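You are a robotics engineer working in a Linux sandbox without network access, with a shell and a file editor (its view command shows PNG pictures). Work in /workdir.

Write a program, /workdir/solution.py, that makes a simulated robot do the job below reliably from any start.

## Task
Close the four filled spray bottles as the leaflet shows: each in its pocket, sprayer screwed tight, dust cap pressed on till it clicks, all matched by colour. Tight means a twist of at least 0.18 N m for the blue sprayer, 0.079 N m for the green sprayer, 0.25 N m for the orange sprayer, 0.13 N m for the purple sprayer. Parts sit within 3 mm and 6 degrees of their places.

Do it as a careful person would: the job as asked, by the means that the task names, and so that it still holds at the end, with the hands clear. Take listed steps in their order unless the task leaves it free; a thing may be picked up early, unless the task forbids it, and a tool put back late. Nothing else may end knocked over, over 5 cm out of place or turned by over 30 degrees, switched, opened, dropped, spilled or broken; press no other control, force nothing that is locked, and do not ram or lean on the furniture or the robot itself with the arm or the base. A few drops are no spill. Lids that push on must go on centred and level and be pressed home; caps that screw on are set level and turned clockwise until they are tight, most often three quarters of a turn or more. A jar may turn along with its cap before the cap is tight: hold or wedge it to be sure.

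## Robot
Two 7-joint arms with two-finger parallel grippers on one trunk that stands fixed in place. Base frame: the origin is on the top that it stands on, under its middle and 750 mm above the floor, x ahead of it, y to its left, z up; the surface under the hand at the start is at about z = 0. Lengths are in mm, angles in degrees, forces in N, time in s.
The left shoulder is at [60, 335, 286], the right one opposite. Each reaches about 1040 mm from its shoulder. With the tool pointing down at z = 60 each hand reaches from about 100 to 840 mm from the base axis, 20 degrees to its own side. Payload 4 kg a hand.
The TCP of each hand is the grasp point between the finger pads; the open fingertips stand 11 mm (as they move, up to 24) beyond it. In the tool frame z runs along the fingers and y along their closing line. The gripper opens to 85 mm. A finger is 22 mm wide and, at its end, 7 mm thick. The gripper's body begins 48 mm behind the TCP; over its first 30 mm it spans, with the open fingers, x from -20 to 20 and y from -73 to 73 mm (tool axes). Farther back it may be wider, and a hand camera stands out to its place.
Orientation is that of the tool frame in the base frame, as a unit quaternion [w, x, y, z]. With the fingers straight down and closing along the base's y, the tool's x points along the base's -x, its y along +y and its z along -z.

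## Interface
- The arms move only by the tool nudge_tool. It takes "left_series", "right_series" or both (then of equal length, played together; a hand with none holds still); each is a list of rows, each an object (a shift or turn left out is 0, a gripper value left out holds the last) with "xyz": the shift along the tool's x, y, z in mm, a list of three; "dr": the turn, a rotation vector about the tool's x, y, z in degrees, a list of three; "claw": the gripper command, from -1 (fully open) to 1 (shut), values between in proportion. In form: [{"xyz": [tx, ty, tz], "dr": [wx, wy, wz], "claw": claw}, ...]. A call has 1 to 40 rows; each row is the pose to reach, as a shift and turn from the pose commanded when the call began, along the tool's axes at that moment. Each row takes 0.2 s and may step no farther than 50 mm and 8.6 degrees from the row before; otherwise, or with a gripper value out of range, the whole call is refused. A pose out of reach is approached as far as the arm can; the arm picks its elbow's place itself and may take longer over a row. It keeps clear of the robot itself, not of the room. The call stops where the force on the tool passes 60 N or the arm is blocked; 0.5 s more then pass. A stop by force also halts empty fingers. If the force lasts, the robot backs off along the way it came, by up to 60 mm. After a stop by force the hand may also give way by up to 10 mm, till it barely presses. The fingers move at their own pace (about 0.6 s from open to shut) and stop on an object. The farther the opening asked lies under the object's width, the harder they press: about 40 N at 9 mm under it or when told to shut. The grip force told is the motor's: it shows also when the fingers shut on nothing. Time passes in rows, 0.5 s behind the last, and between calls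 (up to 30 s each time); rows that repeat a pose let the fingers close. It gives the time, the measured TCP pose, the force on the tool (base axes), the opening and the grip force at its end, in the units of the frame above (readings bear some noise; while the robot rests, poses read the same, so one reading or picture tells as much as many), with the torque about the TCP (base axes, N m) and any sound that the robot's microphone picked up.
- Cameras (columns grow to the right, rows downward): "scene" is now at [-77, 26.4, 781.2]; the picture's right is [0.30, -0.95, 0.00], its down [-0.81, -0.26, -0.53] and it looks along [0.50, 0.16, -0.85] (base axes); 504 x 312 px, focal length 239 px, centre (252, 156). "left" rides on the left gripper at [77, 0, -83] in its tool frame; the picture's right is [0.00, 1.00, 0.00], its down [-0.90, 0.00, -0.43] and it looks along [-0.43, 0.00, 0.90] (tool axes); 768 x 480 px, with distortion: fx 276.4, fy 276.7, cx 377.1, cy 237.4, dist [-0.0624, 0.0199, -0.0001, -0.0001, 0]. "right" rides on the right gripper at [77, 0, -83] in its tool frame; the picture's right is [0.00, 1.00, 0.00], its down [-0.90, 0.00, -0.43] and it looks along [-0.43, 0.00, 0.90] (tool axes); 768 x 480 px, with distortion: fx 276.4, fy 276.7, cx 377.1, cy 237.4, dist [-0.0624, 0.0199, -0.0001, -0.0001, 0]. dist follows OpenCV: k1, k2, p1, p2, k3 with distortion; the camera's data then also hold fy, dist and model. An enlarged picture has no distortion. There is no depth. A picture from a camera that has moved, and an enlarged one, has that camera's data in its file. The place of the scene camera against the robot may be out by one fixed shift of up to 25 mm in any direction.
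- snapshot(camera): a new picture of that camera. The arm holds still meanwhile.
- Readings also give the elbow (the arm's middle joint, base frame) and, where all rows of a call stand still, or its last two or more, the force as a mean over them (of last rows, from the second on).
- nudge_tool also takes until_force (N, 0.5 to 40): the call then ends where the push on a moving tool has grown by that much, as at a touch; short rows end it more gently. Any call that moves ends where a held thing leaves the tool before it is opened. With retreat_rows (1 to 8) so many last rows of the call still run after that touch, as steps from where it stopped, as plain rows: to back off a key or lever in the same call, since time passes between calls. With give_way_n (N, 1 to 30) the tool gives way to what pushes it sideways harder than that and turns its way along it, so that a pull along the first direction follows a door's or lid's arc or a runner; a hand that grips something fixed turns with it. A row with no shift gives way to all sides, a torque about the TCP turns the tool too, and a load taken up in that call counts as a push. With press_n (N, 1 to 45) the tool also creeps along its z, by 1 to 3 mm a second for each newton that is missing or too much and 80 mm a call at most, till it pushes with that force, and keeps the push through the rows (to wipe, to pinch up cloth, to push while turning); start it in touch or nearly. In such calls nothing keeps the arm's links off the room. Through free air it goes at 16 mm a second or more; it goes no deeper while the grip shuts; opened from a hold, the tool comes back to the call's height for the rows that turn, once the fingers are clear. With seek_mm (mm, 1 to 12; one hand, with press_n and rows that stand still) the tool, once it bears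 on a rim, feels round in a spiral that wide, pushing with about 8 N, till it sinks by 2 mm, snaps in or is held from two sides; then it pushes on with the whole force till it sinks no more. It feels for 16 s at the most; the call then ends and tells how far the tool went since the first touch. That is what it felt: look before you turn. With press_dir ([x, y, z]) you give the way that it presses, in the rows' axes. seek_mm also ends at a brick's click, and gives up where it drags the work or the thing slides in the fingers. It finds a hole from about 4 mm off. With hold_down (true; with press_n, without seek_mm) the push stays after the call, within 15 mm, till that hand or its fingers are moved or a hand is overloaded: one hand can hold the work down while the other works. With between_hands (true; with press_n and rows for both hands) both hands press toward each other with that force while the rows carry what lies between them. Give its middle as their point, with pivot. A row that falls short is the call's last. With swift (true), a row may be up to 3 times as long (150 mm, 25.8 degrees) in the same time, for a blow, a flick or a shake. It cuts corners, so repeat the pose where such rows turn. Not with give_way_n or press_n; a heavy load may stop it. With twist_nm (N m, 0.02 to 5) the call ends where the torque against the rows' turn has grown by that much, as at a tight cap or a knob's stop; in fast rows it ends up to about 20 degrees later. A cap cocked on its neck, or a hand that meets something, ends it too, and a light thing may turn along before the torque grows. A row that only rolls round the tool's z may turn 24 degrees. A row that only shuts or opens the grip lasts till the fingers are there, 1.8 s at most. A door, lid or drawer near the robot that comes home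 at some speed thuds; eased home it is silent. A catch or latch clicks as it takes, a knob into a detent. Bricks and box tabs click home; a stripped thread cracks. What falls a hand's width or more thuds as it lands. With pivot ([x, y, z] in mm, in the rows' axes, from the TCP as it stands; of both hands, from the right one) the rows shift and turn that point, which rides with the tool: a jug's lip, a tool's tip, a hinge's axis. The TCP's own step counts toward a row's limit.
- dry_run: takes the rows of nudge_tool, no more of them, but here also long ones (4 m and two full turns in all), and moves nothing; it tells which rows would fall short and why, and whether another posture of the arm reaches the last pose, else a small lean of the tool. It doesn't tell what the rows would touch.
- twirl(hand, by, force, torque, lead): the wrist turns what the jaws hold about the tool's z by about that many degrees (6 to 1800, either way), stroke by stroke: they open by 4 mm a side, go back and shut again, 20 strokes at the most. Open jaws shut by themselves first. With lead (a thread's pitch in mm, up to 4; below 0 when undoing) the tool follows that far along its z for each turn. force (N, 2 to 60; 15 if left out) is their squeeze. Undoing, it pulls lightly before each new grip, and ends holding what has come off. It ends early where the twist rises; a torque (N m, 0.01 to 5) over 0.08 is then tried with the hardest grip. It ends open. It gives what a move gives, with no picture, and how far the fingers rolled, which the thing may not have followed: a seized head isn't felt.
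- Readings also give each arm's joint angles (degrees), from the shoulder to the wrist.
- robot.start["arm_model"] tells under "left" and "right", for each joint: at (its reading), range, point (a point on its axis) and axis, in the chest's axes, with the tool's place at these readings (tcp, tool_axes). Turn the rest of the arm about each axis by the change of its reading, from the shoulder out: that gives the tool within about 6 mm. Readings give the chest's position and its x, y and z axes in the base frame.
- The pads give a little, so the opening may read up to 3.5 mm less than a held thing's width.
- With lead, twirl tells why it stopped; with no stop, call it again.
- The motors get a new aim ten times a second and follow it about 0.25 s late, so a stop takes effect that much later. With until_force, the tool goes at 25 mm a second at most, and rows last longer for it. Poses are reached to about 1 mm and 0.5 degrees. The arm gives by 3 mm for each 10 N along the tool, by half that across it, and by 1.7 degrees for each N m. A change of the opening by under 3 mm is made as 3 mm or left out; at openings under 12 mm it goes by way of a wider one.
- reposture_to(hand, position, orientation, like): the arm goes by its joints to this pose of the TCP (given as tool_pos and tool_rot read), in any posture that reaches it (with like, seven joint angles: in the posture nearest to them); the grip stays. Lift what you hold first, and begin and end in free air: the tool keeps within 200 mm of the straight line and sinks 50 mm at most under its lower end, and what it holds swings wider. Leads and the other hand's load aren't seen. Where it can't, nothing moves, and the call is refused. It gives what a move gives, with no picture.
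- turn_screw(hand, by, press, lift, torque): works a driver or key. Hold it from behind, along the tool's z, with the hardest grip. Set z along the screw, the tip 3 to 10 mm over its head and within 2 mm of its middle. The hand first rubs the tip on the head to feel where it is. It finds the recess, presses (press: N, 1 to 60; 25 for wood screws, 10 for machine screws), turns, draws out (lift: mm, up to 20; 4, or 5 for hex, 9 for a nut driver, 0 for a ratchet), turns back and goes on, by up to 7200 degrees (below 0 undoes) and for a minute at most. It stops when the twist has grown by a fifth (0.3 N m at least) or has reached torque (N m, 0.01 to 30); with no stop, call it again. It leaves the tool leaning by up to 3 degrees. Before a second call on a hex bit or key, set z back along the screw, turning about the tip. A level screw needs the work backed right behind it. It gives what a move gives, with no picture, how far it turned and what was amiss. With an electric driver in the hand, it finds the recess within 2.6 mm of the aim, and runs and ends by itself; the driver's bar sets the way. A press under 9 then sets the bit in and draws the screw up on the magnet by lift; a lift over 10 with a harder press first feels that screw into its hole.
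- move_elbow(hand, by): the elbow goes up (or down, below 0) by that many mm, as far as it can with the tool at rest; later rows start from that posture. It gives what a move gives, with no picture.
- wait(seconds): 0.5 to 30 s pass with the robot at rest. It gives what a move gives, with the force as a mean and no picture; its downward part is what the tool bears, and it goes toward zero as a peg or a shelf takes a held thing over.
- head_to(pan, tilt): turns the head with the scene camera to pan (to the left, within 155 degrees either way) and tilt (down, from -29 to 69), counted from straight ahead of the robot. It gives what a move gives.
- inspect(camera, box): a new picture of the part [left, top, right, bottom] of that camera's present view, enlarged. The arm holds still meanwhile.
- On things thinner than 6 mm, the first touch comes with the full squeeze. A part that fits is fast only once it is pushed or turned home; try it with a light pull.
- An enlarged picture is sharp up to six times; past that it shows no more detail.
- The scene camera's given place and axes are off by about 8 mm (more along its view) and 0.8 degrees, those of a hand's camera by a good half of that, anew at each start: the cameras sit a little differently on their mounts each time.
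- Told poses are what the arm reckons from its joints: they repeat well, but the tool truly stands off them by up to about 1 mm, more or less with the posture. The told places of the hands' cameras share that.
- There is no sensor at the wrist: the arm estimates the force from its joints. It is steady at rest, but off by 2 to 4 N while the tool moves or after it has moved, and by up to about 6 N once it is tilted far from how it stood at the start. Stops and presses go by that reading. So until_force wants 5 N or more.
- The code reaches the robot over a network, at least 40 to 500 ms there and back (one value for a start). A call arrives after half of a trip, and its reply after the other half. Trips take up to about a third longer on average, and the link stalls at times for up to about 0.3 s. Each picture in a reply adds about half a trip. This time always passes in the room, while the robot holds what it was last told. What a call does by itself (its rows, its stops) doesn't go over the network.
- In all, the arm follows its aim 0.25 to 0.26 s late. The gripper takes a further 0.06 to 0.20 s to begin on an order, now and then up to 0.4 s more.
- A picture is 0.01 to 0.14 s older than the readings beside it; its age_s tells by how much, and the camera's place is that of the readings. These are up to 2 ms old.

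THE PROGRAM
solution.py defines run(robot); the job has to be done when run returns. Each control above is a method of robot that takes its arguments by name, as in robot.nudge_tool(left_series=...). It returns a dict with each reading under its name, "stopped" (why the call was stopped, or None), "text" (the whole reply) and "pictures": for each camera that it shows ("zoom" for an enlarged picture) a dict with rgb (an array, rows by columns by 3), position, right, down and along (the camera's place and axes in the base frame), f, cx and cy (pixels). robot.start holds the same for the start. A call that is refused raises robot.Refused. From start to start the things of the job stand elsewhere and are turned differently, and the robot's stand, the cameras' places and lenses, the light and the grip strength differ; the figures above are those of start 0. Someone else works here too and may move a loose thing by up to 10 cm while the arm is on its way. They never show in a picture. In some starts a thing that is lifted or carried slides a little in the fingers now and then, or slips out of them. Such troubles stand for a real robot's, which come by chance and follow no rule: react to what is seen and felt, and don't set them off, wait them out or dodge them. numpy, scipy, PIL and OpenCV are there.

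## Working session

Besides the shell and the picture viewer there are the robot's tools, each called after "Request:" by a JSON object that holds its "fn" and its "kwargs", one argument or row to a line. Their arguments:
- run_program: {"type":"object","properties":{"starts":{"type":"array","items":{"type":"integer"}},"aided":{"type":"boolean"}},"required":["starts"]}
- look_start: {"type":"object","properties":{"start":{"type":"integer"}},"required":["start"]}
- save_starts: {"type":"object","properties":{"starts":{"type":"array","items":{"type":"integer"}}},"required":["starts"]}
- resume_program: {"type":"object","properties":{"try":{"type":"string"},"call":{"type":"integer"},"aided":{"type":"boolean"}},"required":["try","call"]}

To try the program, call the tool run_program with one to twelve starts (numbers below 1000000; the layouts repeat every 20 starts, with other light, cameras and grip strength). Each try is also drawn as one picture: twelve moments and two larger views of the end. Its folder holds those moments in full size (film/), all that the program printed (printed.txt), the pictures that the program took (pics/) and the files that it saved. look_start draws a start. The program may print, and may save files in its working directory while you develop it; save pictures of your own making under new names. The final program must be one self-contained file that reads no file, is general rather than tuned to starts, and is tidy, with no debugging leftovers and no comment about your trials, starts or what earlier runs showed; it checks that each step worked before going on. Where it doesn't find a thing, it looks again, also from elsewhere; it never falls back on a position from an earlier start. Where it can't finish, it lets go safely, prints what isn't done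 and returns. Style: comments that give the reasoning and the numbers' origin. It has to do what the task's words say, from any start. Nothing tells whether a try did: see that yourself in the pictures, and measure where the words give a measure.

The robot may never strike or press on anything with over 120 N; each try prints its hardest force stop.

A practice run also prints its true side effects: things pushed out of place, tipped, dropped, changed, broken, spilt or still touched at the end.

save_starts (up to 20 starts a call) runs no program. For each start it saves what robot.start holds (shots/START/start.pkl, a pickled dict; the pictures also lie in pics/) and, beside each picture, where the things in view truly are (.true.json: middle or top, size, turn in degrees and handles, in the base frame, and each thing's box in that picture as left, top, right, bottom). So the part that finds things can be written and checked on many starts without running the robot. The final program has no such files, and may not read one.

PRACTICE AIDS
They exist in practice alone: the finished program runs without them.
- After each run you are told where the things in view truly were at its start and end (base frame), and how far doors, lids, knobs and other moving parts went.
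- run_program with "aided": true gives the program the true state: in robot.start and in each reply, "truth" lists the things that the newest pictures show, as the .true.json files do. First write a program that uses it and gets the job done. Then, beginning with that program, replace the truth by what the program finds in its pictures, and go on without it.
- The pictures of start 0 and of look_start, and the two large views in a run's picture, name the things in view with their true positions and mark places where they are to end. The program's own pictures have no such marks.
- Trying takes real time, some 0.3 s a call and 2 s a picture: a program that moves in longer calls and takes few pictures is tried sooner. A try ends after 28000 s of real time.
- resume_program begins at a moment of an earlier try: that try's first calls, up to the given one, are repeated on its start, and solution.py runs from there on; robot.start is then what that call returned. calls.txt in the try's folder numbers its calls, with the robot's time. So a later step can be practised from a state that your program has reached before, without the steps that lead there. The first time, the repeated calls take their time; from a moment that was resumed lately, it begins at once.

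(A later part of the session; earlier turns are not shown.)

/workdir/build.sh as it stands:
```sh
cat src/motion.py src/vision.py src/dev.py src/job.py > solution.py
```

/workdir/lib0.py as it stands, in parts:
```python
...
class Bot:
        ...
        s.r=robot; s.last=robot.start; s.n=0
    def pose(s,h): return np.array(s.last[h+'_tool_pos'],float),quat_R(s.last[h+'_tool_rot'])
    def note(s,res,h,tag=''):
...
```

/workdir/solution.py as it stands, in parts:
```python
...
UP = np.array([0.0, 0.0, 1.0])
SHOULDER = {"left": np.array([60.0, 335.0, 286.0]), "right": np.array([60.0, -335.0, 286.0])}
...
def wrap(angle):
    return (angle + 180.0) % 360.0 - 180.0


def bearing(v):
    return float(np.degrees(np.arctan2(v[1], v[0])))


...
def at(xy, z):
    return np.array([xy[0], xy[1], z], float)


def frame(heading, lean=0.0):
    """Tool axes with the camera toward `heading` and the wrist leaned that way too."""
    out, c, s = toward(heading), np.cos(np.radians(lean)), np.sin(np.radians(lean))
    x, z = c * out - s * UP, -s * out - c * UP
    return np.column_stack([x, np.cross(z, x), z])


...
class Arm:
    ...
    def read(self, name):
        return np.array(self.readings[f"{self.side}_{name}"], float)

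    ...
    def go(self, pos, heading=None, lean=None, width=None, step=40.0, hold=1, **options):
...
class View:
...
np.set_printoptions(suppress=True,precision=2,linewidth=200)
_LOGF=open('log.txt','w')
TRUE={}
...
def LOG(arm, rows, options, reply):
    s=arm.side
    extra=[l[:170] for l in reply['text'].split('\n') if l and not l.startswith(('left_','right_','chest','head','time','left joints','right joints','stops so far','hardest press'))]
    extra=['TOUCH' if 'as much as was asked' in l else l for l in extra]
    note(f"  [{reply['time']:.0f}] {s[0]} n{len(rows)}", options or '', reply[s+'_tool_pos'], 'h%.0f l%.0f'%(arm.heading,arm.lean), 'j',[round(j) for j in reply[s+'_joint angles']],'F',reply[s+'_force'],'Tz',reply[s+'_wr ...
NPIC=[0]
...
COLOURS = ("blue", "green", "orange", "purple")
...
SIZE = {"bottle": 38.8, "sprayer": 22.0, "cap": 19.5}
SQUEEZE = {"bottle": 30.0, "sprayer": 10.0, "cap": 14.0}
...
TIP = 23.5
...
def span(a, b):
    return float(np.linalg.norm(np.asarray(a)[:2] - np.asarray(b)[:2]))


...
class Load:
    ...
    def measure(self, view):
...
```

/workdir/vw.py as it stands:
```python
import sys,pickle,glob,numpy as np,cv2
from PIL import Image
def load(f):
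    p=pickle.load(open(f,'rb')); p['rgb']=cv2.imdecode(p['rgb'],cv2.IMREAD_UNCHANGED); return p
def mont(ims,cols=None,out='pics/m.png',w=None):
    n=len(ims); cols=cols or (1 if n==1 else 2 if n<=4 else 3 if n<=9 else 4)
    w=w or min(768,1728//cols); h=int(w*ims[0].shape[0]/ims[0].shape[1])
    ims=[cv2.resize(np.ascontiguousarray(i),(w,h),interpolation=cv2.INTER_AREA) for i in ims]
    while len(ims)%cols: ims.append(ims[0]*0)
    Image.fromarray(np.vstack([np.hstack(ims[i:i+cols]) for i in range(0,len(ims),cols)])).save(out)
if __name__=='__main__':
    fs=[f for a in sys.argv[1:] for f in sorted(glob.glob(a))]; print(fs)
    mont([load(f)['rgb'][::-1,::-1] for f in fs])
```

```bash
cd /workdir; cat > mock.py <<'E'
"""Kinematic stand-in for the robot with faked vision: only catches coding errors in the control flow."""
import sys, os, random, tempfile, numpy as np
src=open('/workdir/solution.py').read(); os.chdir(tempfile.mkdtemp())
G={}; exec(compile(src,'solution.py','exec'),G); globals().update({k:v for k,v in G.items() if not k.startswith('__')})
class R:
    class Refused(Exception): pass
    def __init__(s,seed,p):
        s.rnd=random.Random(seed); s.p=p; s.t=0; s.n=0
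        s.pose={'left':[np.array([385.,494,370]),frame(180)],'right':[np.array([373.,51,268]),frame(180)]}
        s.w={'left':85.,'right':85.}; s.F={'left':0.,'right':0.}; s.hold={'left':None,'right':None}
        bx=s.rnd.choice([230,300]); by=s.rnd.choice([200,270])
        s.pk={c:np.array([bx+i*37.5,by+j*37.5,30.]) for c,(i,j) in zip(COLOURS,((1,1),(1,-1),(-1,1),(-1,-1)))}
        s.obj={}
        for k,c in enumerate(COLOURS):
            s.obj['bottle',c]=np.array([bx-5+98*(k%2),by-170-60*(k//2),4.]); s.obj['sprayer',c]=np.array([bx-30+50*k,by+150,82.]); s.obj['cap',c]=np.array([bx-30+50*k,by+200,82.])
        s.start=s.reply()
    def reply(s,stop=None,text=''):
        d={'stopped':stop,'text':text,'time':s.t}
        for h,(p,r) in s.pose.items():
            j7=wrap(bearing(r[:,0])-bearing(p-SHOULDER[h]))*(1 if h=='right' else -1)
            d.update({h+'_tool_pos':p.round(1),h+'_tool_rot':np.roll(Rotation.from_matrix(r).as_quat(),1),h+'_grip_width':s.w[h],h+'_gripper_force':0,h+'_force':np.array([0,0,s.F[h]]),h+'_wrist_torque':np.array([0,0,s.F[h]*0.009*s.rnd.uniform(.6,1.6)]),h+'_joint angles':[0]*6+[j7],h+'_elbow':SHOULDER[h]+(0,s.rnd.uniform(-90,90),400)})
        return d
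    def move_elbow(s,hand,by): s.t+=2; return s.reply()
    def wait(s,seconds): return s.reply()
    def snapshot(s,camera): return {}
    def nudge_tool(s,left_series=None,right_series=None,until_force=None,press_n=None,pivot=None):
        h='left' if left_series else 'right'; rows=left_series or right_series; s.n+=1; s.t+=0.8+0.2*len(rows)
        assert 1<=len(rows)<=40,len(rows)
        p0,r0=s.pose[h]; pv=np.array(pivot or (0,0,0.)); text=''; s.F[h]=0
        for row in rows:
            r=r0@Rotation.from_rotvec(row.get('dr',[0,0,0]),degrees=True).as_matrix(); p=p0+r0@(np.array(row.get('xyz',[0,0,0.]))+pv)-r@pv
            pp,pr=s.pose[h]; d=Rotation.from_matrix(pr.T@r).as_rotvec(degrees=True)
            assert np.linalg.norm(p-pp)<=50 and np.linalg.norm(d)<=(24 if np.abs(d[:2]).max()<1e-3 else 8.6),(row,d,p-pp)
            s.pose[h]=[p,r]
            if s.hold[h]:
                key,off=s.hold[h]; f=p+r@off
                if s.rnd.random()<s.p/150: s.hold[h]=None; s.w[h]=SQUEEZE[key[0]]; s.obj[key]=s.home; return s.reply('the held thing left the tool')
                near=span(f,s.pk[key[1]])<9
                low={'bottle':8,'sprayer':88.7,'cap':102}[key[0]] if near else s.home[2]
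                if near and until_force and s.rnd.random()<s.p: low={'bottle':27,'sprayer':96.5,'cap':126}[key[0]]
                s.obj[key]=f
                if until_force and f[2]<low: s.pose[h][0]=p+(low-f[2])*UP; s.obj[key]=at(f,low); return s.reply('changed by as much as was asked')
            if 'claw' in row:
                w=(1-row['claw'])*42.5; s.w[h]=w
                if s.hold[h] and w>SIZE[s.hold[h][0][0]]: s.hold[h]=None
                if len(rows)==1:
                    for key,f in s.obj.items():
                        tip=p+TIP*r[:,2]
                        if span(f,tip)<6 and 0<tip[2]-f[2]<(50 if key[0]=='bottle' else 22) and w<SIZE[key[0]]:
                            if w==0: s.w[h]=16.5
                            else: s.w[h]=SIZE[key[0]]; s.hold[h]=(key,r.T@(f-p)); s.home=f.copy()
        if press_n:
            s.F[h]=press_n
            if press_n>15 and s.rnd.random()>s.p: text='heard: snap'
        return s.reply(None,text)
for seed in range(int(sys.argv[1])):
    rb=R(seed,0 if seed==0 else 0.3 if seed%2 else 0.1); J=G['Job']
    J.look=lambda s,arm,name=0:None
    J.find_rings=lambda s,v,a,r:{c:p.copy() for c,p in rb.pk.items()}
    J.calibrate=lambda s,arm:arm.go(at(s.block,195),-80,0)
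    J.find_pocket=lambda s,v,c:rb.pk[c].copy()
    def find(s,v,k,c,a,r):
        f=rb.obj[k,c]
        return None if span(f,a)>r+10 or abs(f[2]-a[2])>5 or rb.rnd.random()<rb.p/3 else at(f,a[2])
    J.find=find; G['Load'].measure=lambda s,v:None
    if 'mock_patch' in G: G['mock_patch'](J,rb)
    G['run'](rb); print('seed',seed,'t',round(rb.t),'calls',rb.n,[round(f[2]) for f in rb.obj.values()])
E
python3 mock.py 12 2>&1 | cut -c1-170 | tail -30
cat > t2.py <<'E'
import glob,os,sys
exec(open('solution.py').read().replace("open('log.txt','w')","sys.stdout"))
from vw import load
class A:
    def __init__(s,p): s.pos,s.rot,s.width=p['tool']; s.heading=0; s.lean=0
for n,kind,c in (('019_start25/013_over_bottle_green','bottle','green'),('019_start25/050_near_sprayer_orange','sprayer','orange')):
    p=load(f'runs/{n}.pkl'); v=View(p,p['tool'][1],p['mount']); a=A(p)
    L=Load(a,kind,c,a.pos-(62 if kind=='bottle' else 27)*UP); L.measure(v)
E
python3 t2.py
```

```text
seed 0 t 558 calls 288 [8, 89, 102, 8, 89, 102, 8, 89, 102, 8, 89, 102]
Not done: the purple sprayer screwed tight (the sprayer does not sit on its bottle), nor the later steps for that colour.
Not done: the green sprayer screwed tight (the sprayer does not sit on its bottle), nor the later steps for that colour.
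Not done: the held thing left the tool
seed 1 t 1549 calls 677 [8, 89, 82, 8, 89, 82, 8, 89, 102, 8, 89, 82]
Not done: the blue sprayer screwed tight (the sprayer does not sit on its bottle), nor the later steps for that colour.
seed 2 t 666 calls 318 [8, 89, 82, 8, 89, 102, 8, 89, 102, 8, 89, 102]
Not done: the blue bottle into its pocket (the held thing left the tool), nor the later steps for that colour.
Not done: the held thing left the tool
seed 3 t 910 calls 374 [4, 82, 82, 8, 82, 82, 8, 82, 82, 4, 82, 82]
seed 4 t 887 calls 421 [8, 89, 102, 8, 89, 102, 8, 89, 102, 8, 89, 102]
Not done: the held thing left the tool
seed 5 t 276 calls 115 [8, 82, 82, 4, 82, 82, 4, 82, 82, 4, 82, 82]
seed 6 t 903 calls 442 [8, 89, 102, 8, 89, 102, 8, 89, 102, 8, 89, 102]
Not done: the blue bottle into its pocket (the bottle is not where it was), nor the later steps for that colour.
Not done: the held thing left the tool
seed 7 t 1078 calls 436 [4, 82, 82, 8, 82, 82, 4, 82, 82, 4, 82, 82]
seed 8 t 612 calls 314 [8, 89, 102, 8, 89, 102, 8, 89, 102, 8, 89, 102]
Not done: the blue bottle into its pocket (it would not go in), nor the later steps for that colour.
Not done: the purple bottle into its pocket (the bottle is not where it was), nor the later steps for that colour.
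Not done: the orange cap pressed on (it would not go in), nor the later steps for that colour.
Not done: the green cap pressed on (the held thing left the tool), nor the later steps for that colour.
seed 9 t 1756 calls 738 [4, 82, 82, 8, 89, 82, 8, 89, 82, 4, 82, 82]
seed 10 t 654 calls 328 [8, 89, 102, 8, 89, 102, 8, 89, 102, 8, 89, 102]
Not done: the green sprayer screwed tight (the sprayer does not sit on its bottle), nor the later steps for that colour.
Not done: the blue cap pressed on (the cap is not where it was), nor the later steps for that colour.
seed 11 t 1883 calls 794 [8, 89, 82, 8, 89, 82, 8, 89, 102, 8, 89, 102]
INHAND bottle green -2.0 0.77 0.57 [ 0.8 -1.4  0. ] err [nan nan nan]
INHAND sprayer orange -1.0 0.89 0.92 [-0.3  0.   0. ] err [nan nan nan]
```

Request:
{"fn": "run_program", "kwargs": {
  "starts": [1,2,4,6,7,9,10,11,12,13,14,18],
  "aided": true
}}

```text
start 1: the program ran to its end; ended at 1045 s after 596 calls; force stops 0; side effects: none; picture: runs/021_start1/film.png
truly, at the start (base frame, mm): fresh cleaner bottle middle [265.0, 120.0, 48.0], turned -10.0 degrees; mint cleaner bottle middle [361.0, 104.0, 48.0], turned 30.0 degrees; orange cleaner bottle middle [254.0, 61.0, 48.0], turned 70.0 degrees; lavender cleaner bottle middle [350.0, 44.0, 48.0], turned 110.0 degrees; blue sprayer middle [249.0, 453.0, 57.0], turned -102.0 degrees; green sprayer middle [347.0, 433.0, 57.0], turned -102.0 degrees; orange sprayer middle [201.0, 464.0, 57.0], turned -102.0 degrees; orange dust cap middle [309.0, 492.0, 96.0], turned -12.0 degrees; purple sprayer middle [298.0, 443.0, 57.0], turned -102.0 degrees; purple dust cap middle [358.0, 482.0, 96.0], turned -12.0 degrees; dust cap middle [660.0, 589.0, 108.0],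 turned -102.0 degrees; white spray button middle [660.0, 589.0, 109.0], slid to -0.0 (shut 0.0, open 6.0); sprayer middle [660.0, 589.0, 52.0], turned -102.0 degrees; green sprayer button middle [347.0, 433.0, 114.0], slid to -0.0 (shut 0.0, open 6.0); green pump head middle [747.0, 499.0, 160.0], slid to -0.0 (shut 0.0, open 11.0); purple sprayer button middle [298.0, 443.0, 114.0], slid to -0.0 (shut 0.0, open 6.0)
truly, at the end (base frame, mm): fresh cleaner bottle middle [289.0, 307.0, 52.0], turned 12.0 degrees; mint cleaner bottle middle [289.0, 233.0, 52.0], turned 64.0 degrees; orange cleaner bottle middle [214.0, 308.0, 52.0], turned 107.0 degrees; lavender cleaner bottle middle [214.0, 233.0, 52.0], turned 140.0 degrees; blue sprayer middle [289.0, 307.0, 60.0], turned -105.0 degrees; blue dust cap middle [211.0, 513.0, 96.0], turned -12.0 degrees; green sprayer middle [289.0, 233.0, 60.0], turned -125.0 degrees; green dust cap middle [260.0, 502.0, 96.0], turned -12.0 degrees; orange sprayer middle [214.0, 308.0, 60.0], turned -99.0 degrees; orange dust cap middle [309.0, 492.0, 96.0], turned -12.0 degrees; purple sprayer middle [214.0, 233.0, 60.0], turned -138.0 degrees; purple dust cap middle [358.0, 482.0, 96.0], turned -12.0 degrees; dust cap middle [345.0, -198.0, 112.0], turned 40.0 degrees; black spray button middle [345.0, -198.0, 113.0], slid to -0.0 (shut 0.0, open 6.0); dust cap middle [422.0, -227.0, 112.0], turned -70.0 degrees; white spray button middle [422.0, -227.0, 113.0], slid to -0.0 (shut 0.0, open 6.0)
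truly, parts that move: white spray button slides from 0 (shut) to 6 (open) mm: -0 at the start, -0 to -0 on the way, -0 at the end; green sprayer button slides from 0 (shut) to 6 (open) mm: -0 at the start, -0 to -0 on the way, -0 at the end; green pump head slides from 0 (shut) to 11 (open) mm: -0 at the start, -0 to -0 on the way, -0 at the end; purple sprayer button slides from 0 (shut) to 6 (open) mm: -0 at the start, -0 to -0 on the way, -0 at the end; blue sprayer button slides from 0 (shut) to 6 (open) mm: -0 at the start, -0 to -0 on the way, -0 at the end; black spray button slides from 0 (shut) to 6 (open) mm: -0 at the start, -0 to -0 on the way, -0 at the end; orange sprayer button slides from 0 (shut) to 6 (open) mm: -0 at the start, -0 to -0 on the way, -0 at the end; pink spray button slides from 0 (shut) to 6 (open) mm: -0 at the start, -0 to -0 on the way, -0 at the end
Not done: the green sprayer screwed tight (a move was refused: row 1 steps farther than a row can; nothing moved), nor the later steps for that colour.
Not done: the purple sprayer screwed tight (a move was refused: row 1 steps farther than a row can; nothing moved), nor the later steps for that colour.
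Not done: the blue sprayer screwed tight (a move was refused: row 1 steps farther than a row can; nothing moved), nor the later steps for that colour.
Not done: the orange sprayer screwed tight (a move was refused: row 1 steps farther than a row can; nothing moved), nor the later steps for that colour.

start 2: the program ran to its end; ended at 819 s after 429 calls; force stops 0; side effects: none; picture: runs/021_start2/film.png
truly, at the start (base frame, mm): fresh cleaner bottle middle [330.0, 56.0, 48.0], turned 12.0 degrees; mint cleaner bottle middle [425.0, 76.0, 48.0], turned 52.0 degrees; orange cleaner bottle middle [342.0, -3.0, 48.0], turned 92.0 degrees; lavender cleaner bottle middle [437.0, 17.0, 48.0], turned 132.0 degrees; blue sprayer middle [315.0, 388.0, 57.0], turned -83.0 degrees; blue dust cap middle [260.0, 432.0, 96.0], turned 7.0 degrees; green sprayer middle [415.0, 400.0, 57.0], turned -83.0 degrees; green dust cap middle [309.0, 438.0, 96.0], turned 7.0 degrees; orange sprayer middle [266.0, 382.0, 57.0], turned -83.0 degrees; orange dust cap middle [359.0, 444.0, 96.0], turned 7.0 degrees; purple sprayer middle [365.0, 394.0, 57.0], turned -83.0 degrees; purple dust cap middle [409.0, 450.0, 96.0], turned 7.0 degrees; purple sprayer button middle [365.0, 394.0, 114.0], slid to -0.0 (shut 0.0, open 6.0); filled bottle tray middle [383.0, 37.0, 6.0], turned -78.0 degrees; green sprayer button middle [415.0, 400.0, 114.0], slid to -0.0 (shut 0.0, open 6.0); blue sprayer button middle [315.0, 388.0, 114.0], slid to -0.0 (shut 0.0, open 6.0)
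truly, at the end (base frame, mm): fresh cleaner bottle middle [339.0, 258.0, 52.0], turned 29.0 degrees; mint cleaner bottle middle [339.0, 183.0, 52.0], turned 78.0 degrees; orange cleaner bottle middle [264.0, 258.0, 52.0], turned 112.0 degrees; lavender cleaner bottle middle [264.0, 183.0, 52.0], turned 160.0 degrees; blue sprayer middle [339.0, 258.0, 60.0], turned -124.0 degrees; blue dust cap middle [260.0, 432.0, 96.0], turned 7.0 degrees; green sprayer middle [339.0, 183.0, 60.0], turned -137.0 degrees; green dust cap middle [309.0, 438.0, 96.0], turned 7.0 degrees; orange sprayer middle [264.0, 258.0, 60.0], turned -120.0 degrees; orange dust cap middle [359.0, 444.0, 96.0], turned 7.0 degrees; purple sprayer middle [264.0, 183.0, 60.0], turned -143.0 degrees; purple dust cap middle [409.0, 450.0, 96.0], turned 7.0 degrees; dust cap middle [395.0, -248.0, 112.0], turned 40.0 degrees; black spray button middle [395.0, -248.0, 113.0], slid to -0.0 (shut 0.0, open 6.0); sprayer middle [395.0, -248.0, 56.0], turned 40.0 degrees; dust cap middle [472.0, -277.0, 112.0], turned -70.0 degrees
truly, parts that move: purple sprayer button slides from 0 (shut) to 6 (open) mm: -0 at the start, -0 to -0 on the way, -0 at the end; green sprayer button slides from 0 (shut) to 6 (open) mm: -0 at the start, -0 to -0 on the way, -0 at the end; blue sprayer button slides from 0 (shut) to 6 (open) mm: -0 at the start, -0 to -0 on the way, -0 at the end; orange sprayer button slides from 0 (shut) to 6 (open) mm: -0 at the start, -0 to -0 on the way, -0 at the end; black spray button slides from 0 (shut) to 6 (open) mm: -0 at the start, -0 to -0 on the way, -0 at the end
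Not done: the green sprayer screwed tight (a move was refused: row 1 steps farther than a row can; nothing moved), nor the later steps for that colour.
Not done: the purple sprayer screwed tight (a move was refused: row 1 steps farther than a row can; nothing moved), nor the later steps for that colour.
Not done: the blue sprayer screwed tight (a move was refused: row 1 steps farther than a row can; nothing moved), nor the later steps for that colour.
Not done: the orange sprayer screwed tight (a move was refused: row 1 steps farther than a row can; nothing moved), nor the later steps for that colour.

start 4: the program ran to its end; ended at 644 s after 403 calls; force stops 0; side effects: none; picture: runs/021_start4/film.png
truly, at the start (base frame, mm): fresh cleaner bottle middle [286.0, 115.0, 48.0], turned 3.0 degrees; mint cleaner bottle middle [384.0, 121.0, 48.0], turned 43.0 degrees; orange cleaner bottle middle [290.0, 55.0, 48.0], turned 83.0 degrees; lavender cleaner bottle middle [387.0, 61.0, 48.0], turned 123.0 degrees; blue sprayer middle [259.0, 459.0, 57.0], turned -84.0 degrees; blue dust cap middle [204.0, 504.0, 96.0], turned 6.0 degrees; green sprayer middle [358.0, 469.0, 57.0], turned -84.0 degrees; green dust cap middle [254.0, 509.0, 96.0], turned 6.0 degrees; orange sprayer middle [209.0, 454.0, 57.0], turned -84.0 degrees; orange dust cap middle [304.0, 514.0, 96.0], turned 6.0 degrees; purple sprayer middle [309.0, 464.0, 57.0], turned -84.0 degrees; purple dust cap middle [354.0, 519.0, 96.0], turned 6.0 degrees; green sprayer button middle [358.0, 469.0, 114.0], slid to -0.0 (shut 0.0, open 6.0); purple sprayer button middle [309.0, 464.0, 114.0], slid to -0.0 (shut 0.0, open 6.0); blue sprayer button middle [259.0, 459.0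, 114.0], slid to -0.0 (shut 0.0, open 6.0); orange sprayer button middle [209.0, 454.0, 114.0], slid to -0.0 (shut 0.0, open 6.0)
truly, at the end (base frame, mm): fresh cleaner bottle middle [289.0, 307.0, 52.0], turned 28.0 degrees; mint cleaner bottle middle [289.0, 232.0, 52.0], turned 82.0 degrees; orange cleaner bottle middle [214.0, 308.0, 52.0], turned 103.0 degrees; lavender cleaner bottle middle [214.0, 233.0, 52.0], turned 152.0 degrees; blue sprayer middle [289.0, 307.0, 60.0], turned -108.0 degrees; blue dust cap middle [204.0, 504.0, 96.0], turned 6.0 degrees; green sprayer middle [289.0, 232.0, 60.0], turned -121.0 degrees; green dust cap middle [254.0, 509.0, 96.0], turned 6.0 degrees; orange sprayer middle [214.0, 308.0, 60.0], turned -111.0 degrees; orange dust cap middle [304.0, 514.0, 96.0], turned 6.0 degrees; purple sprayer middle [214.0, 233.0, 60.0], turned -140.0 degrees; purple dust cap middle [354.0, 519.0, 96.0], turned 6.0 degrees; dust cap middle [345.0, -198.0, 112.0], turned 40.0 degrees; black spray button middle [345.0, -198.0, 113.0], slid to -0.0 (shut 0.0, open 6.0); dust cap middle [422.0, -227.0, 112.0], turned -70.0 degrees; white spray button middle [422.0, -227.0, 113.0], slid to -0.0 (shut 0.0, open 6.0)
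truly, parts that move: green sprayer button slides from 0 (shut) to 6 (open) mm: -0 at the start, -0 to -0 on the way, -0 at the end; purple sprayer button slides from 0 (shut) to 6 (open) mm: -0 at the start, -0 to -0 on the way, -0 at the end; blue sprayer button slides from 0 (shut) to 6 (open) mm: -0 at the start, -0 to -0 on the way, -0 at the end; orange sprayer button slides from 0 (shut) to 6 (open) mm: -0 at the start, -0 to -0 on the way, -0 at the end; black spray button slides from 0 (shut) to 6 (open) mm: -0 at the start, -0 to -0 on the way, -0 at the end; white spray button slides from 0 (shut) to 6 (open) mm: -0 at the start, -0 to -0 on the way, -0 at the end
Not done: the green sprayer screwed tight (a move was refused: row 1 steps farther than a row can; nothing moved), nor the later steps for that colour.
Not done: the purple sprayer screwed tight (a move was refused: row 1 steps farther than a row can; nothing moved), nor the later steps for that colour.
Not done: the blue sprayer screwed tight (a move was refused: row 1 steps farther than a row can; nothing moved), nor the later steps for that colour.
Not done: the orange sprayer screwed tight (a move was refused: row 1 steps farther than a row can; nothing moved), nor the later steps for that colour.

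start 6: the program ran to its end; ended at 686 s after 436 calls; force stops 0; side effects: none; picture: runs/021_start6/film.png
truly, at the start (base frame, mm): fresh cleaner bottle middle [282.0, 90.0, 48.0], turned -1.0 degrees; mint cleaner bottle middle [379.0, 88.0, 48.0], turned 39.0 degrees; orange cleaner bottle middle [281.0, 30.0, 48.0], turned 79.0 degrees; lavender cleaner bottle middle [378.0, 28.0, 48.0], turned 119.0 degrees; blue sprayer middle [265.0, 404.0, 57.0], turned -76.0 degrees; green sprayer middle [363.0, 428.0, 57.0], turned -76.0 degrees; green dust cap middle [254.0, 453.0, 96.0], turned 14.0 degrees; orange sprayer middle [217.0, 393.0, 57.0], turned -76.0 degrees; orange dust cap middle [302.0, 465.0, 96.0], turned 14.0 degrees; purple sprayer middle [314.0, 416.0, 57.0], turned -76.0 degrees; purple dust cap middle [351.0, 476.0, 96.0], turned 14.0 degrees; green sprayer button middle [363.0, 428.0, 114.0], slid to -0.0 (shut 0.0, open 6.0); purple sprayer button middle [314.0, 416.0, 114.0], slid to -0.0 (shut 0.0, open 6.0); blue sprayer button middle [265.0, 404.0, 114.0], slid to -0.0 (shut 0.0, open 6.0); filled bottle tray middle [330.0, 59.0, 6.0], turned -91.0 degrees; sprayer rack middle [284.0, 434.0, 43.0], turned -76.0 degrees
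truly, at the end (base frame, mm): fresh cleaner bottle middle [289.0, 258.0, 52.0], turned 21.0 degrees; mint cleaner bottle middle [289.0, 182.0, 52.0], turned 67.0 degrees; orange cleaner bottle middle [214.0, 258.0, 52.0], turned 103.0 degrees; lavender cleaner bottle middle [214.0, 183.0, 52.0], turned 146.0 degrees; blue sprayer middle [289.0, 258.0, 60.0], turned -121.0 degrees; blue dust cap middle [205.0, 441.0, 96.0], turned 14.0 degrees; green sprayer middle [289.0, 182.0, 60.0], turned -141.0 degrees; green dust cap middle [254.0, 453.0, 96.0], turned 14.0 degrees; orange sprayer middle [214.0, 258.0, 60.0], turned -122.0 degrees; orange dust cap middle [302.0, 465.0, 96.0], turned 14.0 degrees; purple sprayer middle [214.0, 183.0, 60.0], turned -150.0 degrees; purple dust cap middle [351.0, 476.0, 96.0], turned 14.0 degrees; dust cap middle [345.0, -248.0, 112.0], turned 40.0 degrees; black spray button middle [345.0, -248.0, 113.0], slid to -0.0 (shut 0.0, open 6.0); dust cap middle [422.0, -277.0, 112.0], turned -70.0 degrees; white spray button middle [422.0, -277.0, 113.0], slid to -0.0 (shut 0.0, open 6.0)
truly, parts that move: green sprayer button slides from 0 (shut) to 6 (open) mm: -0 at the start, -0 to -0 on the way, -0 at the end; purple sprayer button slides from 0 (shut) to 6 (open) mm: -0 at the start, -0 to -0 on the way, -0 at the end; blue sprayer button slides from 0 (shut) to 6 (open) mm: -0 at the start, -0 to -0 on the way, -0 at the end; black spray button slides from 0 (shut) to 6 (open) mm: -0 at the start, -0 to -0 on the way, -0 at the end; orange sprayer button slides from 0 (shut) to 6 (open) mm: -0 at the start, -0 to -0 on the way, -0 at the end; white spray button slides from 0 (shut) to 6 (open) mm: -0 at the start, -0 to -0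 on the way, -0 at the end
Not done: the green sprayer screwed tight (a move was refused: row 1 steps farther than a row can; nothing moved), nor the later steps for that colour.
Not done: the purple sprayer screwed tight (a move was refused: row 1 steps farther than a row can; nothing moved), nor the later steps for that colour.
Not done: the blue sprayer screwed tight (a move was refused: row 1 steps farther than a row can; nothing moved), nor the later steps for that colour.
Not done: the orange sprayer screwed tight (a move was refused: row 1 steps farther than a row can; nothing moved), nor the later steps for that colour.

start 7: the program ran to its end; ended at 735 s after 454 calls; force stops 0; side effects: none; picture: runs/021_start7/film.png
truly, at the start (base frame, mm): fresh cleaner bottle middle [327.0, 100.0, 48.0], turned -3.0 degrees; mint cleaner bottle middle [425.0, 95.0, 48.0], turned 37.0 degrees; orange cleaner bottle middle [325.0, 40.0, 48.0], turned 77.0 degrees; lavender cleaner bottle middle [422.0, 35.0, 48.0], turned 117.0 degrees; blue sprayer middle [310.0, 439.0, 57.0], turned -72.0 degrees; blue dust cap middle [247.0, 471.0, 96.0], turned 18.0 degrees; green sprayer middle [405.0, 471.0, 57.0], turned -72.0 degrees; green dust cap middle [295.0, 486.0, 96.0], turned 18.0 degrees; orange sprayer middle [263.0, 423.0, 57.0], turned -72.0 degrees; orange dust cap middle [342.0, 502.0, 96.0], turned 18.0 degrees; purple sprayer middle [358.0, 455.0, 57.0], turned -72.0 degrees; purple dust cap middle [390.0, 518.0, 96.0], turned 18.0 degrees; green sprayer button middle [405.0, 471.0, 114.0], slid to -0.0 (shut 0.0, open 6.0); purple sprayer button middle [358.0, 455.0, 114.0], slid to -0.0 (shut 0.0, open 6.0); blue sprayer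 button middle [310.0, 439.0, 114.0], slid to -0.0 (shut 0.0, open 6.0); orange sprayer button middle [263.0, 423.0, 114.0], slid to -0.0 (shut 0.0, open 6.0)
truly, at the end (base frame, mm): fresh cleaner bottle middle [339.0, 308.0, 52.0], turned 23.0 degrees; mint cleaner bottle middle [339.0, 232.0, 52.0], turned 71.0 degrees; orange cleaner bottle middle [265.0, 309.0, 52.0], turned 31.0 degrees; lavender cleaner bottle middle [264.0, 232.0, 52.0], turned 153.0 degrees; blue sprayer middle [339.0, 308.0, 60.0], turned -103.0 degrees; blue dust cap middle [247.0, 471.0, 96.0], turned 18.0 degrees; green sprayer middle [339.0, 232.0, 60.0], turned -122.0 degrees; green dust cap middle [295.0, 486.0, 96.0], turned 18.0 degrees; orange sprayer middle [261.0, 309.0, 71.0], turned -97.0 degrees; orange dust cap middle [342.0, 502.0, 96.0], turned 18.0 degrees; purple sprayer middle [264.0, 232.0, 60.0], turned -126.0 degrees; purple dust cap middle [390.0, 518.0, 96.0], turned 18.0 degrees; dust cap middle [395.0, -198.0, 112.0], turned 40.0 degrees; black spray button middle [395.0, -198.0, 113.0], slid to -0.0 (shut 0.0, open 6.0); sprayer middle [395.0, -198.0, 56.0], turned 40.0 degrees; dust cap middle [472.0, -227.0, 112.0], turned -70.0 degrees
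truly, parts that move: green sprayer button slides from 0 (shut) to 6 (open) mm: -0 at the start, -0 to -0 on the way, -0 at the end; purple sprayer button slides from 0 (shut) to 6 (open) mm: -0 at the start, -0 to -0 on the way, -0 at the end; blue sprayer button slides from 0 (shut) to 6 (open) mm: -0 at the start, -0 to -0 on the way, -0 at the end; orange sprayer button slides from 0 (shut) to 6 (open) mm: -0 at the start, -0 to -0 on the way, -0 at the end; black spray button slides from 0 (shut) to 6 (open) mm: -0 at the start, -0 to -0 on the way, -0 at the end
Not done: the blue sprayer screwed tight (a move was refused: row 1 steps farther than a row can; nothing moved), nor the later steps for that colour.
Not done: the green sprayer screwed tight (a move was refused: row 1 steps farther than a row can; nothing moved), nor the later steps for that colour.
Not done: the purple sprayer screwed tight (a move was refused: row 1 steps farther than a row can; nothing moved), nor the later steps for that colour.
Not done: the orange sprayer screwed tight (the sprayer does not sit on its bottle), nor the later steps for that colour.

start 9: the program ran to its end; ended at 757 s after 437 calls; force stops 0; side effects: none; picture: runs/021_start9/film.png
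truly, at the start (base frame, mm): fresh cleaner bottle middle [330.0, 113.0, 48.0], turned 6.0 degrees; mint cleaner bottle middle [427.0, 124.0, 48.0], turned 46.0 degrees; orange cleaner bottle middle [337.0, 53.0, 48.0], turned 86.0 degrees; lavender cleaner bottle middle [434.0, 64.0, 48.0], turned 126.0 degrees; blue sprayer middle [297.0, 451.0, 57.0], turned -97.0 degrees; green sprayer middle [396.0, 438.0, 57.0], turned -97.0 degrees; orange sprayer middle [247.0, 457.0, 57.0], turned -97.0 degrees; orange dust cap middle [353.0, 494.0, 96.0], turned -7.0 degrees; purple sprayer middle [346.0, 444.0, 57.0], turned -97.0 degrees; purple dust cap middle [402.0, 487.0, 96.0], turned -7.0 degrees; green sprayer button middle [396.0, 438.0, 114.0], slid to -0.0 (shut 0.0, open 6.0); purple sprayer button middle [346.0, 444.0, 114.0], slid to -0.0 (shut 0.0, open 6.0); dust cap middle [395.0, -198.0, 112.0], turned 40.0 degrees; black spray button middle [395.0, -198.0, 113.0], slid to -0.0 (shut 0.0, open 6.0); filled bottle tray middle [382.0, 89.0, 6.0], turned -84.0 degrees; sprayer rack middle [325.0, 472.0, 43.0], turned -97.0 degrees
truly, at the end (base frame, mm): fresh cleaner bottle middle [340.0, 307.0, 52.0], turned 17.0 degrees; mint cleaner bottle middle [339.0, 232.0, 52.0], turned 79.0 degrees; orange cleaner bottle middle [264.0, 308.0, 52.0], turned 117.0 degrees; lavender cleaner bottle middle [264.0, 233.0, 52.0], turned 161.0 degrees; blue sprayer middle [340.0, 307.0, 60.0], turned -117.0 degrees; blue dust cap middle [254.0, 507.0, 96.0], turned -7.0 degrees; green sprayer middle [339.0, 232.0, 60.0], turned -123.0 degrees; green dust cap middle [303.0, 500.0, 96.0], turned -7.0 degrees; orange sprayer middle [264.0, 308.0, 60.0], turned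 -97.0 degrees; orange dust cap middle [353.0, 494.0, 96.0], turned -7.0 degrees; purple sprayer middle [264.0, 233.0, 60.0], turned -128.0 degrees; purple dust cap middle [402.0, 487.0, 96.0], turned -7.0 degrees; dust cap middle [395.0, -198.0, 112.0], turned 40.0 degrees; black spray button middle [395.0, -198.0, 113.0], slid to -0.0 (shut 0.0, open 6.0); sprayer middle [395.0, -198.0, 56.0], turned 40.0 degrees; dust cap middle [472.0, -227.0, 112.0], turned -70.0 degrees
truly, parts that move: green sprayer button slides from 0 (shut) to 6 (open) mm: -0 at the start, -0 to -0 on the way, -0 at the end; purple sprayer button slides from 0 (shut) to 6 (open) mm: -0 at the start, -0 to -0 on the way, -0 at the end; black spray button slides from 0 (shut) to 6 (open) mm: -0 at the start, -0 to -0 on the way, -0 at the end; white spray button slides from 0 (shut) to 6 (open) mm: -0 at the start, -0 to -0 on the way, -0 at the end; orange sprayer button slides from 0 (shut) to 6 (open) mm: -0 at the start, -0 to -0 on the way, -0 at the end; blue sprayer button slides from 0 (shut) to 6 (open) mm: -0 at the start, -0 to -0 on the way, -0 at the end
Not done: the blue sprayer screwed tight (a move was refused: row 1 steps farther than a row can; nothing moved), nor the later steps for that colour.
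Not done: the green sprayer screwed tight (a move was refused: row 1 steps farther than a row can; nothing moved), nor the later steps for that colour.
Not done: the purple sprayer screwed tight (a move was refused: row 1 steps farther than a row can; nothing moved), nor the later steps for that colour.
Not done: the orange sprayer screwed tight (a move was refused: row 1 steps farther than a row can; nothing moved), nor the later steps for that colour.

start 10: the program ran to its end; ended at 750 s after 411 calls; force stops 0; side effects: none; picture: runs/021_start10/film.png
truly, at the start (base frame, mm): fresh cleaner bottle middle [245.0, 80.0, 48.0], turned 1.0 degrees; mint cleaner bottle middle [342.0, 81.0, 48.0], turned 41.0 degrees; orange cleaner bottle middle [246.0, 20.0, 48.0], turned 81.0 degrees; lavender cleaner bottle middle [343.0, 21.0, 48.0], turned 121.0 degrees; blue sprayer middle [267.0, 413.0, 57.0], turned -87.0 degrees; blue dust cap middle [215.0, 460.0, 96.0], turned 3.0 degrees; green sprayer middle [367.0, 418.0, 57.0], turned -87.0 degrees; green dust cap middle [265.0, 463.0, 96.0], turned 3.0 degrees; orange sprayer middle [218.0, 410.0, 57.0], turned -87.0 degrees; orange dust cap middle [315.0, 465.0, 96.0], turned 3.0 degrees; purple sprayer middle [317.0, 415.0, 57.0], turned -87.0 degrees; purple dust cap middle [365.0, 468.0, 96.0], turned 3.0 degrees; green sprayer button middle [367.0, 418.0, 114.0], slid to -0.0 (shut 0.0, open 6.0); filled bottle tray middle [294.0, 51.0, 6.0], turned -89.0 degrees; purple sprayer button middle [317.0, 415.0, 114.0], slid to -0.0 (shut 0.0, open 6.0); dust cap middle [345.0, -248.0, 112.0], turned 40.0 degrees
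truly, at the end (base frame, mm): fresh cleaner bottle middle [289.0, 258.0, 52.0], turned 25.0 degrees; mint cleaner bottle middle [289.0, 182.0, 52.0], turned 68.0 degrees; orange cleaner bottle middle [214.0, 258.0, 52.0], turned 105.0 degrees; lavender cleaner bottle middle [215.0, 182.0, 52.0], turned 152.0 degrees; blue sprayer middle [289.0, 258.0, 60.0], turned -119.0 degrees; blue dust cap middle [215.0, 460.0, 96.0], turned 3.0 degrees; green sprayer middle [289.0, 182.0, 60.0], turned -142.0 degrees; green dust cap middle [265.0, 463.0, 96.0], turned 3.0 degrees; orange sprayer middle [214.0, 258.0, 60.0], turned -121.0 degrees; orange dust cap middle [315.0, 465.0, 96.0], turned 3.0 degrees; purple sprayer middle [215.0, 182.0, 60.0], turned -148.0 degrees; purple dust cap middle [365.0, 468.0, 96.0], turned 3.0 degrees; dust cap middle [345.0, -248.0, 112.0], turned 40.0 degrees; black spray button middle [345.0, -248.0, 113.0], slid to -0.0 (shut 0.0, open 6.0); dust cap middle [422.0, -277.0, 112.0], turned -70.0 degrees; white spray button middle [422.0, -277.0, 113.0], slid to -0.0 (shut 0.0, open 6.0)
truly, parts that move: green sprayer button slides from 0 (shut) to 6 (open) mm: -0 at the start, -0 to -0 on the way, -0 at the end; purple sprayer button slides from 0 (shut) to 6 (open) mm: -0 at the start, -0 to -0 on the way, -0 at the end; blue sprayer button slides from 0 (shut) to 6 (open) mm: -0 at the start, -0 to -0 on the way, -0 at the end; orange sprayer button slides from 0 (shut) to 6 (open) mm: -0 at the start, -0 to -0 on the way, -0 at the end; black spray button slides from 0 (shut) to 6 (open) mm: -0 at the start, -0 to -0 on the way, -0 at the end; white spray button slides from 0 (shut) to 6 (open) mm: -0 at the start, -0 to -0 on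 the way, -0 at the end; pink spray button slides from 0 (shut) to 6 (open) mm: -0 at the start, -0 to -0 on the way, -0 at the end
Not done: the green sprayer screwed tight (a move was refused: row 1 steps farther than a row can; nothing moved), nor the later steps for that colour.
Not done: the purple sprayer screwed tight (a move was refused: row 1 steps farther than a row can; nothing moved), nor the later steps for that colour.
Not done: the blue sprayer screwed tight (a move was refused: row 1 steps farther than a row can; nothing moved), nor the later steps for that colour.
Not done: the orange sprayer screwed tight (a move was refused: row 1 steps farther than a row can; nothing moved), nor the later steps for that colour.

start 11: the program ran to its end; ended at 821 s after 416 calls; force stops 0; side effects: none; picture: runs/021_start11/film.png
truly, at the start (base frame, mm): fresh cleaner bottle middle [327.0, 66.0, 48.0], turned 2.0 degrees; mint cleaner bottle middle [424.0, 70.0, 48.0], turned 42.0 degrees; orange cleaner bottle middle [329.0, 6.0, 48.0], turned 82.0 degrees; lavender cleaner bottle middle [426.0, 10.0, 48.0], turned 122.0 degrees; blue sprayer middle [281.0, 374.0, 57.0], turned -86.0 degrees; blue dust cap middle [227.0, 420.0, 96.0], turned 4.0 degrees; green sprayer middle [380.0, 382.0, 57.0], turned -86.0 degrees; green dust cap middle [277.0, 424.0, 96.0], turned 4.0 degrees; orange sprayer middle [231.0, 370.0, 57.0], turned -86.0 degrees; orange dust cap middle [327.0, 428.0, 96.0], turned 4.0 degrees; purple sprayer middle [330.0, 378.0, 57.0], turned -86.0 degrees; purple dust cap middle [376.0, 432.0, 96.0], turned 4.0 degrees; filled bottle tray middle [376.0, 38.0, 6.0], turned -88.0 degrees; green sprayer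 button middle [380.0, 382.0, 114.0], slid to -0.0 (shut 0.0, open 6.0); purple sprayer button middle [330.0, 378.0, 114.0], slid to -0.0 (shut 0.0, open 6.0); blue sprayer button middle [281.0, 374.0, 114.0], slid to -0.0 (shut 0.0, open 6.0)
truly, at the end (base frame, mm): fresh cleaner bottle middle [339.0, 257.0, 52.0], turned 24.0 degrees; mint cleaner bottle middle [339.0, 183.0, 52.0], turned 80.0 degrees; orange cleaner bottle middle [265.0, 257.0, 52.0], turned 91.0 degrees; lavender cleaner bottle middle [265.0, 183.0, 52.0], turned 149.0 degrees; blue sprayer middle [339.0, 257.0, 60.0], turned -121.0 degrees; blue dust cap middle [227.0, 420.0, 96.0], turned 4.0 degrees; green sprayer middle [339.0, 183.0, 60.0], turned -126.0 degrees; green dust cap middle [277.0, 424.0, 96.0], turned 4.0 degrees; orange sprayer middle [265.0, 257.0, 60.0], turned -121.0 degrees; orange dust cap middle [327.0, 428.0, 96.0], turned 4.0 degrees; purple sprayer middle [265.0, 183.0, 60.0], turned -145.0 degrees; purple dust cap middle [376.0, 432.0, 96.0], turned 4.0 degrees; dust cap middle [395.0, -248.0, 112.0], turned 40.0 degrees; black spray button middle [395.0, -248.0, 113.0], slid to -0.0 (shut 0.0, open 6.0); sprayer middle [395.0, -248.0, 56.0], turned 40.0 degrees; dust cap middle [472.0, -277.0, 112.0], turned -70.0 degrees
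truly, parts that move: green sprayer button slides from 0 (shut) to 6 (open) mm: -0 at the start, -0 to -0 on the way, -0 at the end; purple sprayer button slides from 0 (shut) to 6 (open) mm: -0 at the start, -0 to -0 on the way, -0 at the end; blue sprayer button slides from 0 (shut) to 6 (open) mm: -0 at the start, -0 to -0 on the way, -0 at the end; orange sprayer button slides from 0 (shut) to 6 (open) mm: -0 at the start, -0 to -0 on the way, -0 at the end; black spray button slides from 0 (shut) to 6 (open) mm: -0 at the start, -0 to -0 on the way, -0 at the end; white spray button slides from 0 (shut) to 6 (open) mm: -0 at the start, -0 to -0 on the way, -0 at the end
Not done: the green sprayer screwed tight (a move was refused: row 1 steps farther than a row can; nothing moved), nor the later steps for that colour.
Not done: the purple sprayer screwed tight (a move was refused: row 1 steps farther than a row can; nothing moved), nor the later steps for that colour.
Not done: the blue sprayer screwed tight (a move was refused: row 1 steps farther than a row can; nothing moved), nor the later steps for that colour.
Not done: the orange sprayer screwed tight (a move was refused: row 1 steps farther than a row can; nothing moved), nor the later steps for that colour.

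start 12: the program ran to its end; ended at 795 s after 405 calls; force stops 0; side effects: none; picture: runs/021_start12/film.png
truly, at the start (base frame, mm): fresh cleaner bottle middle [302.0, 60.0, 48.0], turned 5.0 degrees; mint cleaner bottle middle [399.0, 68.0, 48.0], turned 45.0 degrees; orange cleaner bottle middle [306.0, 0.0, 48.0], turned 85.0 degrees; lavender cleaner bottle middle [404.0, 8.0, 48.0], turned 125.0 degrees; blue sprayer middle [312.0, 420.0, 57.0], turned -93.0 degrees; blue dust cap middle [265.0, 473.0, 96.0], turned -3.0 degrees; green sprayer middle [412.0, 415.0, 57.0], turned -93.0 degrees; green dust cap middle [315.0, 470.0, 96.0], turned -3.0 degrees; orange sprayer middle [262.0, 423.0, 57.0], turned -93.0 degrees; orange dust cap middle [365.0, 468.0, 96.0], turned -3.0 degrees; purple sprayer middle [362.0, 418.0, 57.0], turned -93.0 degrees; purple dust cap middle [415.0, 465.0, 96.0], turned -3.0 degrees; green sprayer button middle [412.0, 415.0, 114.0], slid to -0.0 (shut 0.0, open 6.0); purple sprayer button middle [362.0, 418.0, 114.0], slid to -0.0 (shut 0.0, open 6.0); blue sprayer button middle [312.0, 420.0, 114.0], slid to -0.0 (shut 0.0, open 6.0); orange sprayer button middle [262.0, 423.0, 114.0], slid to -0.0 (shut 0.0, open 6.0)
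truly, at the end (base frame, mm): fresh cleaner bottle middle [339.0, 258.0, 52.0], turned 24.0 degrees; mint cleaner bottle middle [339.0, 183.0, 52.0], turned 85.0 degrees; orange cleaner bottle middle [264.0, 258.0, 52.0], turned 102.0 degrees; lavender cleaner bottle middle [265.0, 183.0, 52.0], turned 151.0 degrees; blue sprayer middle [339.0, 258.0, 60.0], turned -122.0 degrees; blue dust cap middle [265.0, 473.0, 96.0], turned -3.0 degrees; green sprayer middle [339.0, 183.0, 60.0], turned -124.0 degrees; green dust cap middle [315.0, 470.0, 96.0], turned -3.0 degrees; orange sprayer middle [264.0, 258.0, 60.0], turned -123.0 degrees; orange dust cap middle [365.0, 468.0, 96.0], turned -3.0 degrees; purple sprayer middle [265.0, 183.0, 60.0], turned -146.0 degrees; purple dust cap middle [415.0, 465.0, 96.0], turned -3.0 degrees; dust cap middle [395.0, -248.0, 112.0], turned 40.0 degrees; black spray button middle [395.0, -248.0, 113.0], slid to -0.0 (shut 0.0, open 6.0); sprayer middle [395.0, -248.0, 56.0], turned 40.0 degrees; dust cap middle [472.0, -277.0, 112.0], turned -70.0 degrees
truly, parts that move: green sprayer button slides from 0 (shut) to 6 (open) mm: -0 at the start, -0 to -0 on the way, -0 at the end; purple sprayer button slides from 0 (shut) to 6 (open) mm: -0 at the start, -0 to -0 on the way, -0 at the end; blue sprayer button slides from 0 (shut) to 6 (open) mm: -0 at the start, -0 to -0 on the way, -0 at the end; orange sprayer button slides from 0 (shut) to 6 (open) mm: -0 at the start, -0 to -0 on the way, -0 at the end; black spray button slides from 0 (shut) to 6 (open) mm: -0 at the start, -0 to -0 on the way, -0 at the end
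Not done: the green sprayer screwed tight (a move was refused: row 1 steps farther than a row can; nothing moved), nor the later steps for that colour.
Not done: the purple sprayer screwed tight (a move was refused: row 1 steps farther than a row can; nothing moved), nor the later steps for that colour.
Not done: the blue sprayer screwed tight (a move was refused: row 1 steps farther than a row can; nothing moved), nor the later steps for that colour.
Not done: the orange sprayer screwed tight (a move was refused: row 1 steps farther than a row can; nothing moved), nor the later steps for that colour.

start 13: the program ran to its end; ended at 796 s after 476 calls; force stops 0; side effects: none; picture: runs/021_start13/film.png
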